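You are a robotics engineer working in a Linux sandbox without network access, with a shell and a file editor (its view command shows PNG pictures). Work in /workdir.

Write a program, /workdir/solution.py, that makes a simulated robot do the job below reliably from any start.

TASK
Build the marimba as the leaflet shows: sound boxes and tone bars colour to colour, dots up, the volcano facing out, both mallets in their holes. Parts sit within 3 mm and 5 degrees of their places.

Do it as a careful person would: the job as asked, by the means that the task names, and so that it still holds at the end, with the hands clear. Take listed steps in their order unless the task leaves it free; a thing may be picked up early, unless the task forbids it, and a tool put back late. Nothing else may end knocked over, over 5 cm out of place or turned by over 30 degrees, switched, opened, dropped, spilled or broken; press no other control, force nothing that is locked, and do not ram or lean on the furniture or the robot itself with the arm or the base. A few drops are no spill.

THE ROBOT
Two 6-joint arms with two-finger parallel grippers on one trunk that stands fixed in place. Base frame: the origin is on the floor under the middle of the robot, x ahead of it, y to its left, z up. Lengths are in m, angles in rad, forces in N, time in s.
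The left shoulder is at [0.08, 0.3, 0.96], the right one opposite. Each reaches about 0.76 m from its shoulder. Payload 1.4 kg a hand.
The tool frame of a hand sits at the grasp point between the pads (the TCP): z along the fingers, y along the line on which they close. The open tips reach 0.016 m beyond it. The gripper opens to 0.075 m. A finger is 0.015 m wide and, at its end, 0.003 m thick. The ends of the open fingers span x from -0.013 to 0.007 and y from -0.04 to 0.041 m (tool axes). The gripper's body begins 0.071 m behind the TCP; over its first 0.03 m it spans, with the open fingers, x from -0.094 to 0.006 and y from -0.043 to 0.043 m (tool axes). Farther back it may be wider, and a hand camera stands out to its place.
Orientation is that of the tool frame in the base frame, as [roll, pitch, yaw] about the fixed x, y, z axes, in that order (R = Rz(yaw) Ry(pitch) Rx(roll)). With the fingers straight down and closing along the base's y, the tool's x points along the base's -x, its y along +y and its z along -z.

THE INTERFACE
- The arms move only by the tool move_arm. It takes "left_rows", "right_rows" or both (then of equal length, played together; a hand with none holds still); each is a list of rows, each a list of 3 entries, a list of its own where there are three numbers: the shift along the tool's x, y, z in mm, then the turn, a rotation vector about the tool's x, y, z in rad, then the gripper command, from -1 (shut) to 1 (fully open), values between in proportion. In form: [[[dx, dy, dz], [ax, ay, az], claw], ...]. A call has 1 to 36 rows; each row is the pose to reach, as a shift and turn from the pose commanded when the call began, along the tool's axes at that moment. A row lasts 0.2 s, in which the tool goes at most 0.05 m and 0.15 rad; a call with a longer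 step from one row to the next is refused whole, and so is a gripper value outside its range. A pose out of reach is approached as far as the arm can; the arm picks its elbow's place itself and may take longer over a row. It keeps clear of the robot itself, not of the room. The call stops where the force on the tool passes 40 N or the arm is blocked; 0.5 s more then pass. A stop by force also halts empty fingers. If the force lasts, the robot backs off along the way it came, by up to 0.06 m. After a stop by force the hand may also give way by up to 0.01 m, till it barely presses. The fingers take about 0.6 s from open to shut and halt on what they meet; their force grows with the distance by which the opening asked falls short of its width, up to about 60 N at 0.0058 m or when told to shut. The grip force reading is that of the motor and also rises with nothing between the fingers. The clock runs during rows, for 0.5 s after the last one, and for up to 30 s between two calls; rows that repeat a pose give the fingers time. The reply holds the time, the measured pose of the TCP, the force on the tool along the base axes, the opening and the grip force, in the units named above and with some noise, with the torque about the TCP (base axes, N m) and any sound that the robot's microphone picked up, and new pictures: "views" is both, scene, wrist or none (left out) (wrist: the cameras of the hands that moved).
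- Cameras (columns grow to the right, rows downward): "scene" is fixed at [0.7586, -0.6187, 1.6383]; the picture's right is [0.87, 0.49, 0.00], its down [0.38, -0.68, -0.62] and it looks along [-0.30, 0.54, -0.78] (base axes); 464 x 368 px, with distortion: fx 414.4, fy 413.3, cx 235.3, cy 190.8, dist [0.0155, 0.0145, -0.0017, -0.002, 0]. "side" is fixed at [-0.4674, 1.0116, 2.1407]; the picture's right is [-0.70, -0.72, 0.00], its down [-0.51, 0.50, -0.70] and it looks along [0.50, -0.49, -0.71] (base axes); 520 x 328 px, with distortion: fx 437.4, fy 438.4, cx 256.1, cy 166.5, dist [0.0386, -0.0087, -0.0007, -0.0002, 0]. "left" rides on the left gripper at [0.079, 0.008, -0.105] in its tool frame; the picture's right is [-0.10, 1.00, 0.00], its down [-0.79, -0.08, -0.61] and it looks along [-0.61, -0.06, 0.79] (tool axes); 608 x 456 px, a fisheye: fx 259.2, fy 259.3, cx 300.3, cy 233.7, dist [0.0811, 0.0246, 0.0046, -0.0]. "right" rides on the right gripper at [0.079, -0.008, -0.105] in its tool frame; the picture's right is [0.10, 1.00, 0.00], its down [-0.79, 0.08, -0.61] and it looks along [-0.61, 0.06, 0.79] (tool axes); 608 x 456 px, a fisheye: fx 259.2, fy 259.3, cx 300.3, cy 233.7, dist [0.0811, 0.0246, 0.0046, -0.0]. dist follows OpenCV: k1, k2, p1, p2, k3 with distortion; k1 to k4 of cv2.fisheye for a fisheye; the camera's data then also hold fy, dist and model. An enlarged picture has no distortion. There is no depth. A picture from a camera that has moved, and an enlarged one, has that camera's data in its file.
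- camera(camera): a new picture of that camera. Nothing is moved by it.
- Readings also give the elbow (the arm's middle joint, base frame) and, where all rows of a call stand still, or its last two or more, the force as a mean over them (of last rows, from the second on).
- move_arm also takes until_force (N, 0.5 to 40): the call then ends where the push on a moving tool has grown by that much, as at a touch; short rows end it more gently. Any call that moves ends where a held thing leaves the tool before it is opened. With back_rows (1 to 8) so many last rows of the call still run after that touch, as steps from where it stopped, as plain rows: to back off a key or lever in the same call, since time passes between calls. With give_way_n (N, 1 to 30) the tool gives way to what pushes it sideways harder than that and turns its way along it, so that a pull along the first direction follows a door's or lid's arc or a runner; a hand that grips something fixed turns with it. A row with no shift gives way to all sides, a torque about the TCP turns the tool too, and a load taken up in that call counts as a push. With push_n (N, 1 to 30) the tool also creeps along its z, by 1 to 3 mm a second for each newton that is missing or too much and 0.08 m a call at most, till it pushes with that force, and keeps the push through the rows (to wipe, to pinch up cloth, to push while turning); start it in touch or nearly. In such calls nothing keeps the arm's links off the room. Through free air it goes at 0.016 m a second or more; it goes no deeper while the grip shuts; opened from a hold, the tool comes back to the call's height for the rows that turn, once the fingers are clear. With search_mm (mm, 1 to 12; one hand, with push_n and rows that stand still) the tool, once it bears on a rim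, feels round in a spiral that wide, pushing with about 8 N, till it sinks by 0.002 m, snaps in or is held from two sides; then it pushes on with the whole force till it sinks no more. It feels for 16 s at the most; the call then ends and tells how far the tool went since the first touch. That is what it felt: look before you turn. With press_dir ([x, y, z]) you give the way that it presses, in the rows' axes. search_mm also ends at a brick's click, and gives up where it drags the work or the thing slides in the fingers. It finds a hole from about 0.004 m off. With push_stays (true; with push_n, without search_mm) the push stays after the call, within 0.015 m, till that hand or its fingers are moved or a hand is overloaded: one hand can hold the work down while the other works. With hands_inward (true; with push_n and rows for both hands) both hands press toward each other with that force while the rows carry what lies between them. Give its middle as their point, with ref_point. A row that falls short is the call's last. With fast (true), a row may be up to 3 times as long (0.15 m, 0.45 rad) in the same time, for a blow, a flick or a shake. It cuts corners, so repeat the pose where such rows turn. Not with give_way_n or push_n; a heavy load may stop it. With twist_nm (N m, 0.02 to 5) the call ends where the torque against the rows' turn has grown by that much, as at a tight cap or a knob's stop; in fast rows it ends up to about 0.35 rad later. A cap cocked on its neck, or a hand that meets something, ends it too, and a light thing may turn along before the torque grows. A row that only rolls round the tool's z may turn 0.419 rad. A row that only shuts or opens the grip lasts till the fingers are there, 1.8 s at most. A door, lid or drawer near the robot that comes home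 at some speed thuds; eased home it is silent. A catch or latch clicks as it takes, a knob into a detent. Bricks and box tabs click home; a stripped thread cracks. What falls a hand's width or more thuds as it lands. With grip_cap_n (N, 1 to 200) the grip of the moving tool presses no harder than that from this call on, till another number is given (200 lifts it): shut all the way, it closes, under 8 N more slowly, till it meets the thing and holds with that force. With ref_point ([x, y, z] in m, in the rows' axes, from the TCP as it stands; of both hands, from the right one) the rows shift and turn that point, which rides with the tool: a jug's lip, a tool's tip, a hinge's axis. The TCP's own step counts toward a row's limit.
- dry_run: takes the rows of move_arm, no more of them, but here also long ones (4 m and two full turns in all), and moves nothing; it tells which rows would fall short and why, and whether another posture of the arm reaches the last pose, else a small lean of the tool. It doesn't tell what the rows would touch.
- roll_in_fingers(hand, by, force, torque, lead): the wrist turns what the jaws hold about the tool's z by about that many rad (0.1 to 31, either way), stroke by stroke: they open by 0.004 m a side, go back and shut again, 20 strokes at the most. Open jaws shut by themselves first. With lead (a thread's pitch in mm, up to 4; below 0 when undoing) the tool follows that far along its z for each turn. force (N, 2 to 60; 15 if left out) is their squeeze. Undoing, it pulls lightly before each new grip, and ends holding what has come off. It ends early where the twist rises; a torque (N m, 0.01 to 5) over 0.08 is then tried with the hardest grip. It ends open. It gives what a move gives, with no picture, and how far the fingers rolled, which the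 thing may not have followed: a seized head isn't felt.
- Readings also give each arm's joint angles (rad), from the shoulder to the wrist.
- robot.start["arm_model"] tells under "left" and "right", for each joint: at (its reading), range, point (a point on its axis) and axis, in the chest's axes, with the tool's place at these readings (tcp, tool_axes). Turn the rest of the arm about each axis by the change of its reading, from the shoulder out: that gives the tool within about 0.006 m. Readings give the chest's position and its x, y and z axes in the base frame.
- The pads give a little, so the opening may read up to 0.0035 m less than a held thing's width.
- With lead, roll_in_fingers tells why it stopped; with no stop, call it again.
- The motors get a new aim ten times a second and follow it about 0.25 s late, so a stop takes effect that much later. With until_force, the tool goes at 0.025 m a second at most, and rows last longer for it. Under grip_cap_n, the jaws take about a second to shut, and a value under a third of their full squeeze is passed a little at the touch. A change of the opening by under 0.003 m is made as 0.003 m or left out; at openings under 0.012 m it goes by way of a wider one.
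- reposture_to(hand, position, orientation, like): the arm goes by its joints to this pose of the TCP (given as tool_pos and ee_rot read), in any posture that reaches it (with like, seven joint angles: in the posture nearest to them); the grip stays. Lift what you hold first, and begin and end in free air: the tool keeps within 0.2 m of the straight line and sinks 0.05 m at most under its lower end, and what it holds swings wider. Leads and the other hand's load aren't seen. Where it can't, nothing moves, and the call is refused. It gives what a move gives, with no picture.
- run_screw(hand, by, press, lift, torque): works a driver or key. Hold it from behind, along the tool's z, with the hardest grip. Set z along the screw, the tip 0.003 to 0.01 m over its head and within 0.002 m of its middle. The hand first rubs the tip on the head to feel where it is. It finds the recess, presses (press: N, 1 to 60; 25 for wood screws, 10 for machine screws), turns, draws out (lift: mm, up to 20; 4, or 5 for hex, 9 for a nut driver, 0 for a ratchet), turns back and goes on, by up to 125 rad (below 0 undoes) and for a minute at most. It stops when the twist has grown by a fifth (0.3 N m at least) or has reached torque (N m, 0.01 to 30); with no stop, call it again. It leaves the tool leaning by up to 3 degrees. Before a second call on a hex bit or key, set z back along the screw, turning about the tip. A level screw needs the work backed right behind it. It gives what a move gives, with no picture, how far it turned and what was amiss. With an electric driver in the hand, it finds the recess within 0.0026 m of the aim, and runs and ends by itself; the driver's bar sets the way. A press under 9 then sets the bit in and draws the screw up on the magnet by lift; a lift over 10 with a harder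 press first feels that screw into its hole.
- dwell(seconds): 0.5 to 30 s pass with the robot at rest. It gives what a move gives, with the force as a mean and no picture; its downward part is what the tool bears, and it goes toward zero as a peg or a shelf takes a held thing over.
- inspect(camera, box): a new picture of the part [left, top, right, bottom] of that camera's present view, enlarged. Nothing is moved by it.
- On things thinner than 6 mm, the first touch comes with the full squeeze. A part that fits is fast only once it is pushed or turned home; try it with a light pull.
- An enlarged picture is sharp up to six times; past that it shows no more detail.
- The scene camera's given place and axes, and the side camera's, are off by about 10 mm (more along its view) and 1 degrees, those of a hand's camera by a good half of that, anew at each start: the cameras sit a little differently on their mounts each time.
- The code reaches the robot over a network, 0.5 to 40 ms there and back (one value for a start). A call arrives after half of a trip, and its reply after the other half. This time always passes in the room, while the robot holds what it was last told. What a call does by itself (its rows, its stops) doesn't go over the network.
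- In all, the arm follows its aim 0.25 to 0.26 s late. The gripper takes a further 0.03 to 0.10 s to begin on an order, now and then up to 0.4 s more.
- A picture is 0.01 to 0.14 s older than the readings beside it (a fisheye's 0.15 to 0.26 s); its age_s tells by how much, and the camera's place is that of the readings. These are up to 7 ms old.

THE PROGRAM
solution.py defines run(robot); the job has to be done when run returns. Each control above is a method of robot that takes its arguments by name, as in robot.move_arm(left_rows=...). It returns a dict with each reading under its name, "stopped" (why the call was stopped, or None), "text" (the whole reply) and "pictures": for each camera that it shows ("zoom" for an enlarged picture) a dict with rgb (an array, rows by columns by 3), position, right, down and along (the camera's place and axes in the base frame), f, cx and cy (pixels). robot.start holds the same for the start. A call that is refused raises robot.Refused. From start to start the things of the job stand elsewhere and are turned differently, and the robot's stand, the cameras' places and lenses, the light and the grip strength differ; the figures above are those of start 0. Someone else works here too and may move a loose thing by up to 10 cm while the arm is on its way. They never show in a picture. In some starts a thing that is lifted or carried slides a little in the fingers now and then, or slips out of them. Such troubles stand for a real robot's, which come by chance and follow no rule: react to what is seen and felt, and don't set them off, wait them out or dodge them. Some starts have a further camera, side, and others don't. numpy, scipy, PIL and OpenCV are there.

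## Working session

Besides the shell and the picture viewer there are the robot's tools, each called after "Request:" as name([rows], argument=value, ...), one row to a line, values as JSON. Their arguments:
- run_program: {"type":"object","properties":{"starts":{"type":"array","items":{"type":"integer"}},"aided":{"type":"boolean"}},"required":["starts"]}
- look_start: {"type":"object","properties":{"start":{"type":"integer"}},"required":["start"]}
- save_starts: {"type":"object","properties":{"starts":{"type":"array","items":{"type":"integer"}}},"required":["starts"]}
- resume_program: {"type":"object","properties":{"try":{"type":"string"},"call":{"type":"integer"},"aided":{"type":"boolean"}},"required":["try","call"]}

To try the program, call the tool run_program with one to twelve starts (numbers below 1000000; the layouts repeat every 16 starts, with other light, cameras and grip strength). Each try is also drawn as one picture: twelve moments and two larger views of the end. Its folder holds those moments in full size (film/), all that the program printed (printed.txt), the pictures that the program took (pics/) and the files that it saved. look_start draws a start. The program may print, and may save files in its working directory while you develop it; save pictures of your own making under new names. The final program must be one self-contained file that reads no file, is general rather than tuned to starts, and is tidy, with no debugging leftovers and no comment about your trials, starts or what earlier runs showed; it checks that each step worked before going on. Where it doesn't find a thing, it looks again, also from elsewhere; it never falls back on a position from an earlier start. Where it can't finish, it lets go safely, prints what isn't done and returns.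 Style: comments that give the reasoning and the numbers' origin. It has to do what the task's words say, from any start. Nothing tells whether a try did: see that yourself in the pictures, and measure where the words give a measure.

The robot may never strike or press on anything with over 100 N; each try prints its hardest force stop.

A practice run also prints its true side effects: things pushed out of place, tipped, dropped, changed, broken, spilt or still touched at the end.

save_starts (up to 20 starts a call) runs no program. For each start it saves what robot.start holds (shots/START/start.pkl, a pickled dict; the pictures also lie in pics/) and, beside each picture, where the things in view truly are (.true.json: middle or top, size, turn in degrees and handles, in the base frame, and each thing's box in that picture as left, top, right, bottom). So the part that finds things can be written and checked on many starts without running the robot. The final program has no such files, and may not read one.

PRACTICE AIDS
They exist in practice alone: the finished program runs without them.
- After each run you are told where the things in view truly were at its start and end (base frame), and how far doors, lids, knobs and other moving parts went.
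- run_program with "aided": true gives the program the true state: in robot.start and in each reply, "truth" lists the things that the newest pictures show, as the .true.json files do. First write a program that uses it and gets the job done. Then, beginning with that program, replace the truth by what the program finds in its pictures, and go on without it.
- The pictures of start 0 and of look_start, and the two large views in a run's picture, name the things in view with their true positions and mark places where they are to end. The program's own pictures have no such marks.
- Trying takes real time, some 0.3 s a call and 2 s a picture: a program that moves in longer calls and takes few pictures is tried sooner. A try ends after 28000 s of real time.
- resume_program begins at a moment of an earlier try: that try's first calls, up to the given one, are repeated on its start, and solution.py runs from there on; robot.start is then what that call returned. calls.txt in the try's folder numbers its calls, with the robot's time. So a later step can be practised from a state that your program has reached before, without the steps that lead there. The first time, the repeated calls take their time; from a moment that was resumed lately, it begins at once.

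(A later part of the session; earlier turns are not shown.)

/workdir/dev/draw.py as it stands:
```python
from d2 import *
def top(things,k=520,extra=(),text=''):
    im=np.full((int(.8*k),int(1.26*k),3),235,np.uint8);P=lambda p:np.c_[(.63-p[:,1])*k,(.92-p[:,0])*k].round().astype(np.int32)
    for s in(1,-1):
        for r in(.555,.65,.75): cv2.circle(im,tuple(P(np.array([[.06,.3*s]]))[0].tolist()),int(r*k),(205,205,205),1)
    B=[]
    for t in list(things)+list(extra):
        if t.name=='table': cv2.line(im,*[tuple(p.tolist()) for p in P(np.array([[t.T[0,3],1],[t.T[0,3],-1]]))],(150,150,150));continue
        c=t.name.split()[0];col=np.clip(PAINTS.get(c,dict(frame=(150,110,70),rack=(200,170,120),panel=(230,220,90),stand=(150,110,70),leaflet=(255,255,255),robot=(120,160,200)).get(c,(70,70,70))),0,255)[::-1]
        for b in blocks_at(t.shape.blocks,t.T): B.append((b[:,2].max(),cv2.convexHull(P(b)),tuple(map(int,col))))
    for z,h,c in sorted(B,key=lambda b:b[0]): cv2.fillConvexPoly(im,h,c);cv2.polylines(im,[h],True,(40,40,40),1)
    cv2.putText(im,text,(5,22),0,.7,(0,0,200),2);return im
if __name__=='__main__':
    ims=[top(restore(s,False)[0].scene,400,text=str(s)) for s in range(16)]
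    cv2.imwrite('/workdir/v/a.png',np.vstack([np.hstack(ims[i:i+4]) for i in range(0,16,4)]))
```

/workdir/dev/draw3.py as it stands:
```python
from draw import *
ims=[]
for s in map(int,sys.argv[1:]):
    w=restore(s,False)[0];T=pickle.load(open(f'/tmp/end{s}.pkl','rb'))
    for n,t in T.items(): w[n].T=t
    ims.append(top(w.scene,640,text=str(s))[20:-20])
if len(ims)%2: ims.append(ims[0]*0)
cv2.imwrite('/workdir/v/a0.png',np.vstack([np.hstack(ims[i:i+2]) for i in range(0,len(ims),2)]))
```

View /workdir/v/a0.png

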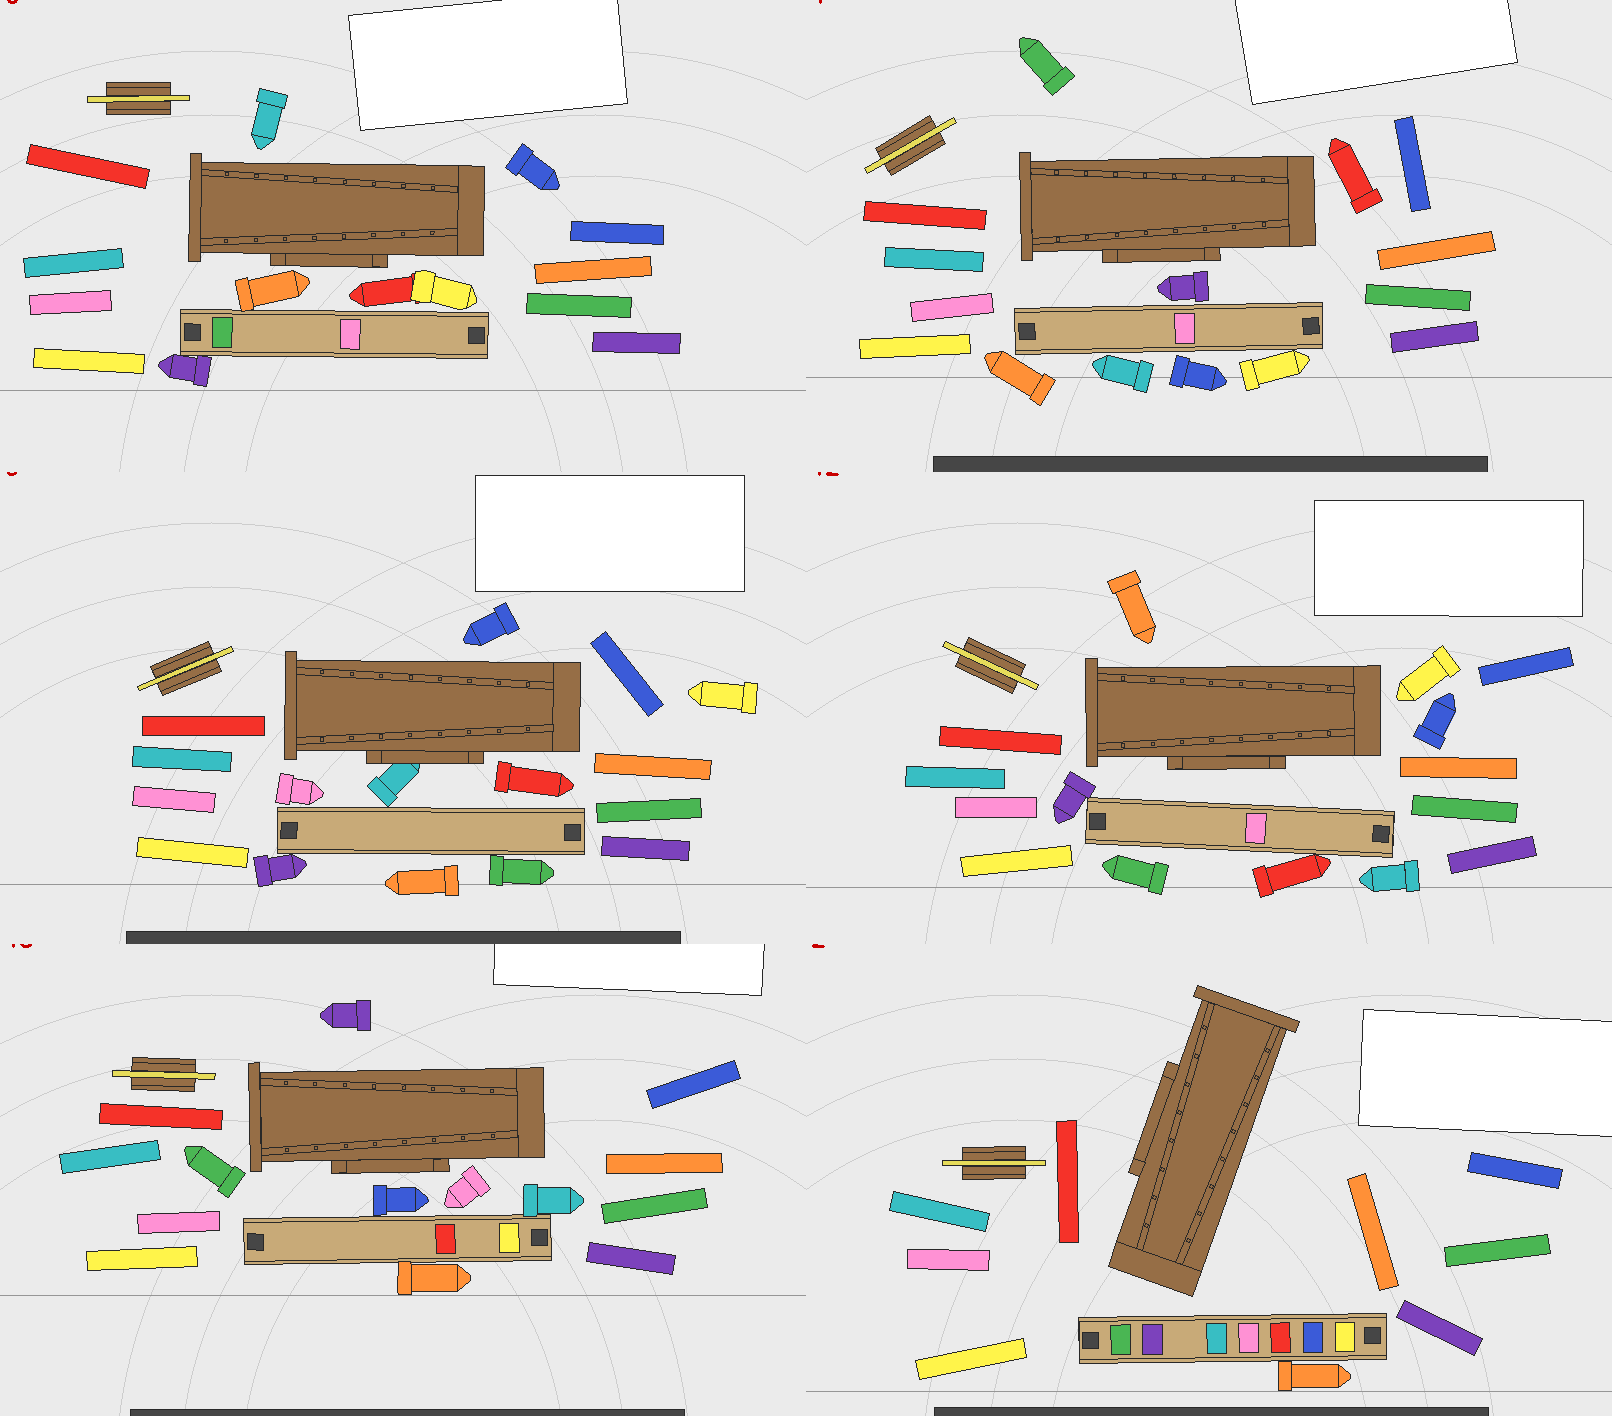

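```bash
sleep 240; cat /tmp/k1.txt /tmp/k2.txt
```

```text
L0 seated 7 47s sim 392s | yellowB R3.7 H p0.4 | redB R8.5 H p1.9 | greenB L2.3 p0.4 | drag orangeB L(1,68) | drag orangeB L(1,86) | orangeB L4.7 H H p0.4 | blueB R2.4 H p0.4 | pinkB R0.5 p0.4 <teal box 1 inf> | push purpleB L(3,16) | purpleB L2.5 H p0.6 <teal box 1 inf> <teal box 1 inf> !!the teal box can't be reached
L1 seated 16 185s sim 1096s | redB R6.9 H H p0.8 | orangeB L0.5 p0.2 | yellowB R2.6 H p0.3 | drag greenB L(4,128) | greenB L5.8 H p0.3 | tealB L2.4 H p0.3 | purpleB R0.3 p0.2 | push blueB R(7,-37) | push blueB R(-9,-13) | push blueB R(1,8) | push blueB R(-1,-8) | push blueB R(1,8) | push blueB R(-1,-8) | push blueB R(1,8) | push blueB R(-1,-8) | push blueB R(1,8) | push blueB R(-1,-8) | push blueB R(1,8) | push blueB R(-1,-8) | push blueB R(1,8) | push blueB R(-1,-8) | push blueB R(1,8) | push blueB R(-1,-8) | push blueB R(1,8) | push blueB R(-1,-8) | push blueB R(1,8) | push blueB R(-1,-8) | push blueB R(1,8) | push blueB R(-1,-8) | push blueB R(1,8) | push blueB R(-1,-8) | push blueB R(1,8) | push blueB R(-1,-8) | push blueB R(1,8) | push blueB R(-1,-8) | push blueB R(-1,-8) | drag blueB R(38,-1) | blueB R6.2 H p0.9 | push pinkB R(13,-36) | push pinkB L(5,-52) | pinkB L5.9 H p0.3 | panel L0.4 p0.4 | redb L0.7 p0.1 | orangeb R1.4 p0.3 | yellowb L1.0 p0.3 | greenb R0.9 p0.3 | blueb R0.7 p0.1 | purpleb R0.9 p0.3 | pinkb L5.3 H H p0.7 <teal bar 4 inf> <teal bar 26 10.2> | push tealb L(-4,-38) | push tealb L(-20,-33) <teal bar 2 inf> <teal bar 2 inf> !!the teal bar can't be reached
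L2 seated 2 49s sim 122s | yellowB R5.0 H H p0.9 | greenB L4.8 H p1.2 <frame 2 inf> <orange box 1 inf> <frame 2 inf> <orange box 1 inf> !!the red box can't be reached
L8 seated 19 68s sim 682s | redB R2.4 H p0.2 | orangeB L3.5 H p0.9 | yellowB L0.8 p0.6 | drag greenB L(0,52) | greenB L6.2 H p0.6 | tealB L0.5 p0.3 | blueB R2.5 p1.8 | purpleB L3.9 H p0.3 | pinkB R0.4 p0.3 | panel L0.6 p0.2 | redb L0.7 p0.1 | orangeb L2.6 p0.3 | greenb R1.3 p0.3 | push yellowb L(24,-64) | yellowb L3.7 H p0.5 | tealb L0.9 p0.3 | blueb R0.9 p0.3 | purpleb R1.1 p0.3 | push pinkb L(-80,-31) | pinkb L1.1 p0.3 | firstM R0.4 p0.2 | secondM L0.9 p0.2
L9 seated 7 189s sim 1019s | redB R3.7 H p0.4 | orangeB R2.2 H p0.3 | yellowB R2.2 H p0.4 | greenB R4.4 H p0.5 | purpleB L5.3 H H p1.0 | pinkB L6.5 H H p0.8 <teal box 4 inf> <blue box 1 inf> <teal box 12 7.6> | drag tealB L(-0,-68) | push tealB R(-13,-22) | push tealB R(-16,-49) | push tealB L(-0,-8) | push tealB R(0,8) | push tealB L(-0,-8) | push tealB R(0,8) | push tealB L(-0,-8) | push tealB R(0,8) | push tealB L(-0,-8) | push tealB R(0,8) | push tealB L(-0,-8) | push tealB R(0,8) | push tealB L(-0,-8) | push tealB R(0,8) | push tealB L(-0,-8) | push tealB R(0,8) | push tealB L(-0,-8) | push tealB R(0,8) | push tealB L(-0,-8) | push tealB R(0,8) | push tealB L(-0,-8) | push tealB R(0,8) | push tealB L(-0,-8) | push tealB R(0,8) | push tealB L(-0,-8) | push tealB R(0,8) | push tealB L(-0,-8) | push tealB R(0,8) | push tealB L(-0,-8) | push tealB L(-0,-8) | push tealB R(-1,-8) | tealB R3.3 H p0.6 <blue box 1 inf> <blue box 1 inf> !!the blue box can't be reached
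L10 seated 19 62s sim 756s | orangeB L0.6 p0.3 | drag redB L(48,-119) | redB R3.0 p2.6 | greenB L2.4 H p0.5 | ASIDE pinkB | yellowB R3.7 H p0.6 | tealB L2.3 H p0.6 | blueB R3.1 H p0.6 | purpleB R5.4 H p0.4 | pinkB L1.1 p1.0 | panel L2.3 p0.3 | redb L0.7 p0.1 | orangeb R3.4 H p0.7 | yellowb L0.9 p0.3 | greenb R3.1 H p0.7 | tealb L1.3 p0.6 | purpleb R0.7 p0.1 | pinkb L3.0 H p0.5 | push blueb R(-26,4) | blueb R0.9 p0.3 | firstM R0.9 p0.2 | secondM R0.9 p0.2
```

```bash
sleep 120; cd /workdir/dev; export OMP_NUM_THREADS=1; tail -n +4 /tmp/k1.txt | cut -c1-900; tail -n +4 /tmp/k2.txt| cut -c1-900; python draw3.py 1 9 0 2
```

```text
L3 seated 19 105s sim 836s | redB R6.1 H p0.4 | orangeB L0.7 p0.4 | yellowB R3.2 H p0.3 | greenB L5.8 H H p0.3 | tealB R3.1 H p0.3 | pinkB L3.1 p2.6 | drag blueB R(14,-35) | drag blueB R(-2,-128) | blueB R2.9 H p0.4 | push purpleB R(8,68) | push purpleB L(6,52) | push purpleB L(10,85) | purpleB L2.3 H p0.4 | panel L1.8 p0.4 | orangeb R2.7 H p0.1 | yellowb L0.9 p0.3 | greenb R3.2 H p0.3 <red bar 4 inf> <red bar 31 10.8> | push redb L(-35,14) | push redb L(-26,5) | push redb L(-52,3) | redb L2.3 p0.3 | tealb L1.1 p0.3 | blueb R1.0 p0.3 | purpleb R0.9 p0.3 | pinkb L2.5 p0.4 | firstM R0.8 p0.2 | secondM R0.8 p0.2
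L4 seated 3 9s sim 163s | redB R4.6 H p1.7 | orangeB L3.5 H p1.0 | yellowB L4.5 H p0.9 <green box 1 inf> <green box 1 inf> !!the green box can't be reached
L5 seated 3 12s sim 96s | redB L0.6 p0.3 | orangeB R1.7 p1.1 | greenB L1.0 p0.8 <yellow box 2 inf> <yellow box 2 inf> !!the yellow box can't be reached
L6 seated 19 94s sim 804s | redB L0.7 p0.4 | orangeB L0.6 p0.3 | yellowB R4.6 H p0.9 | greenB R1.1 p0.9 | purpleB R3.3 p2.0 | pinkB R0.4 p0.3 | drag tealB R(-0,-86) | push tealB R(-5,-25) | push tealB R(-14,-35) | push tealB R(-2,-16) | push tealB R(-2,-8) | push tealB R(-2,-8) | push tealB R(-3,-8) | push tealB R(7,4) | push tealB R(-3,-8) | push tealB R(-3,-7) | push tealB R(7,3) | push tealB R(-3,-7) | push tealB R(3,7) | push tealB R(-3,-7) | push tealB R(3,7) | push tealB R(-41,-98) | tealB R2.6 H p0.6 | push blueB R(-11,128) | drag blueB L(0,68) | blueB L2.4 H p0.3 | panel L4.1 p0.6 | redb L0.7 p0.1 | orangeb R1.4 p0.3 | yellowb L0.9 p0.3 | greenb R1.0 p0.4 | tealb L1.0 p0.3 | blueb R0.9 p0.3 | purpleb R0.9 p0.3 | pinkb L3.3 H p0.5 | firstM R0.4 p0.2 | secondM R0.4 p0.2
L11 seated 19 54s sim 820s | redB R4.8 H p0.4 | orangeB L0.8 p0.6 | yellowB R4.2 H p0.7 | greenB L3.6 H p0.9 | tealB R4.9 H H p1.0 | blueB R5.6 H p0.9 | purpleB R1.0 p0.4 | pinkB L3.4 H p0.8 | push stand L(60,33) | panel L3.6 p0.6 <stand 10 6.6> | drag stand L(-63,26) | push stand L(41,-32) | orangeb R2.5 H p0.1 | yellowb L1.0 p0.3 | greenb R3.2 H p0.3 | push redb L(-20,-16) | redb L1.0 p0.3 | tealb L3.4 H p0.7 | blueb R1.1 p0.3 | purpleb R1.0 p0.3 | pinkb L2.9 H p0.5 | firstM R0.8 p0.2 | secondM R0.4 p0.2
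L12 seated 3 10s sim 137s | redB L2.0 p1.7 | yellowB R3.4 H p0.4 | greenB L3.1 H p0.4 <orange box 1 inf> <orange box 1 inf> !!the orange box can't be reached
L13 seated 7 26s sim 362s | redB L0.7 p0.4 | orangeB R3.2 H p0.6 | yellowB L1.4 p0.9 | greenB L3.1 H p0.9 | tealB R2.6 H p0.9 | push blueB L(1,-26) | blueB R6.5 H p0.7 <purple box 1 inf> | drag pinkB R(1,-68) <purple box 1 inf> | drag pinkB R(2,-128) | pinkB R4.8 H p1.6 <purple box 1 inf> <purple box 1 inf> !!the purple box can't be reached
L14 seated 6 111s sim 421s | redB L0.7 p0.4 | yellowB R6.9 H H p0.4 | drag orangeB R(1,106) | orangeB L4.9 H p0.9 | ASIDE blueB | greenB L4.9 H p1.0 | blueB L1.0 p0.8 <teal box 4 inf> <purple box 4 inf> <pink box 4 inf> <teal box 10 10.4> | drag tealB L(1,52) | drag tealB L(2,128) | drag tealB L(1,106) | tealB L2.5 !!the left arm has no clear way | tealB L3.6 !!the left arm has no clear way | tealB L4.6 !!the left arm has no clear way | tealB L5.3 !!the left arm has no clear way | tealB L6.2 H p0.4 <purple box 4 inf> <pink box 4 inf> <purple box 13 10.3> | push purpleB L(-1,-52) | purpleB L6.3 H !!the right hand can't get at the purple box
```

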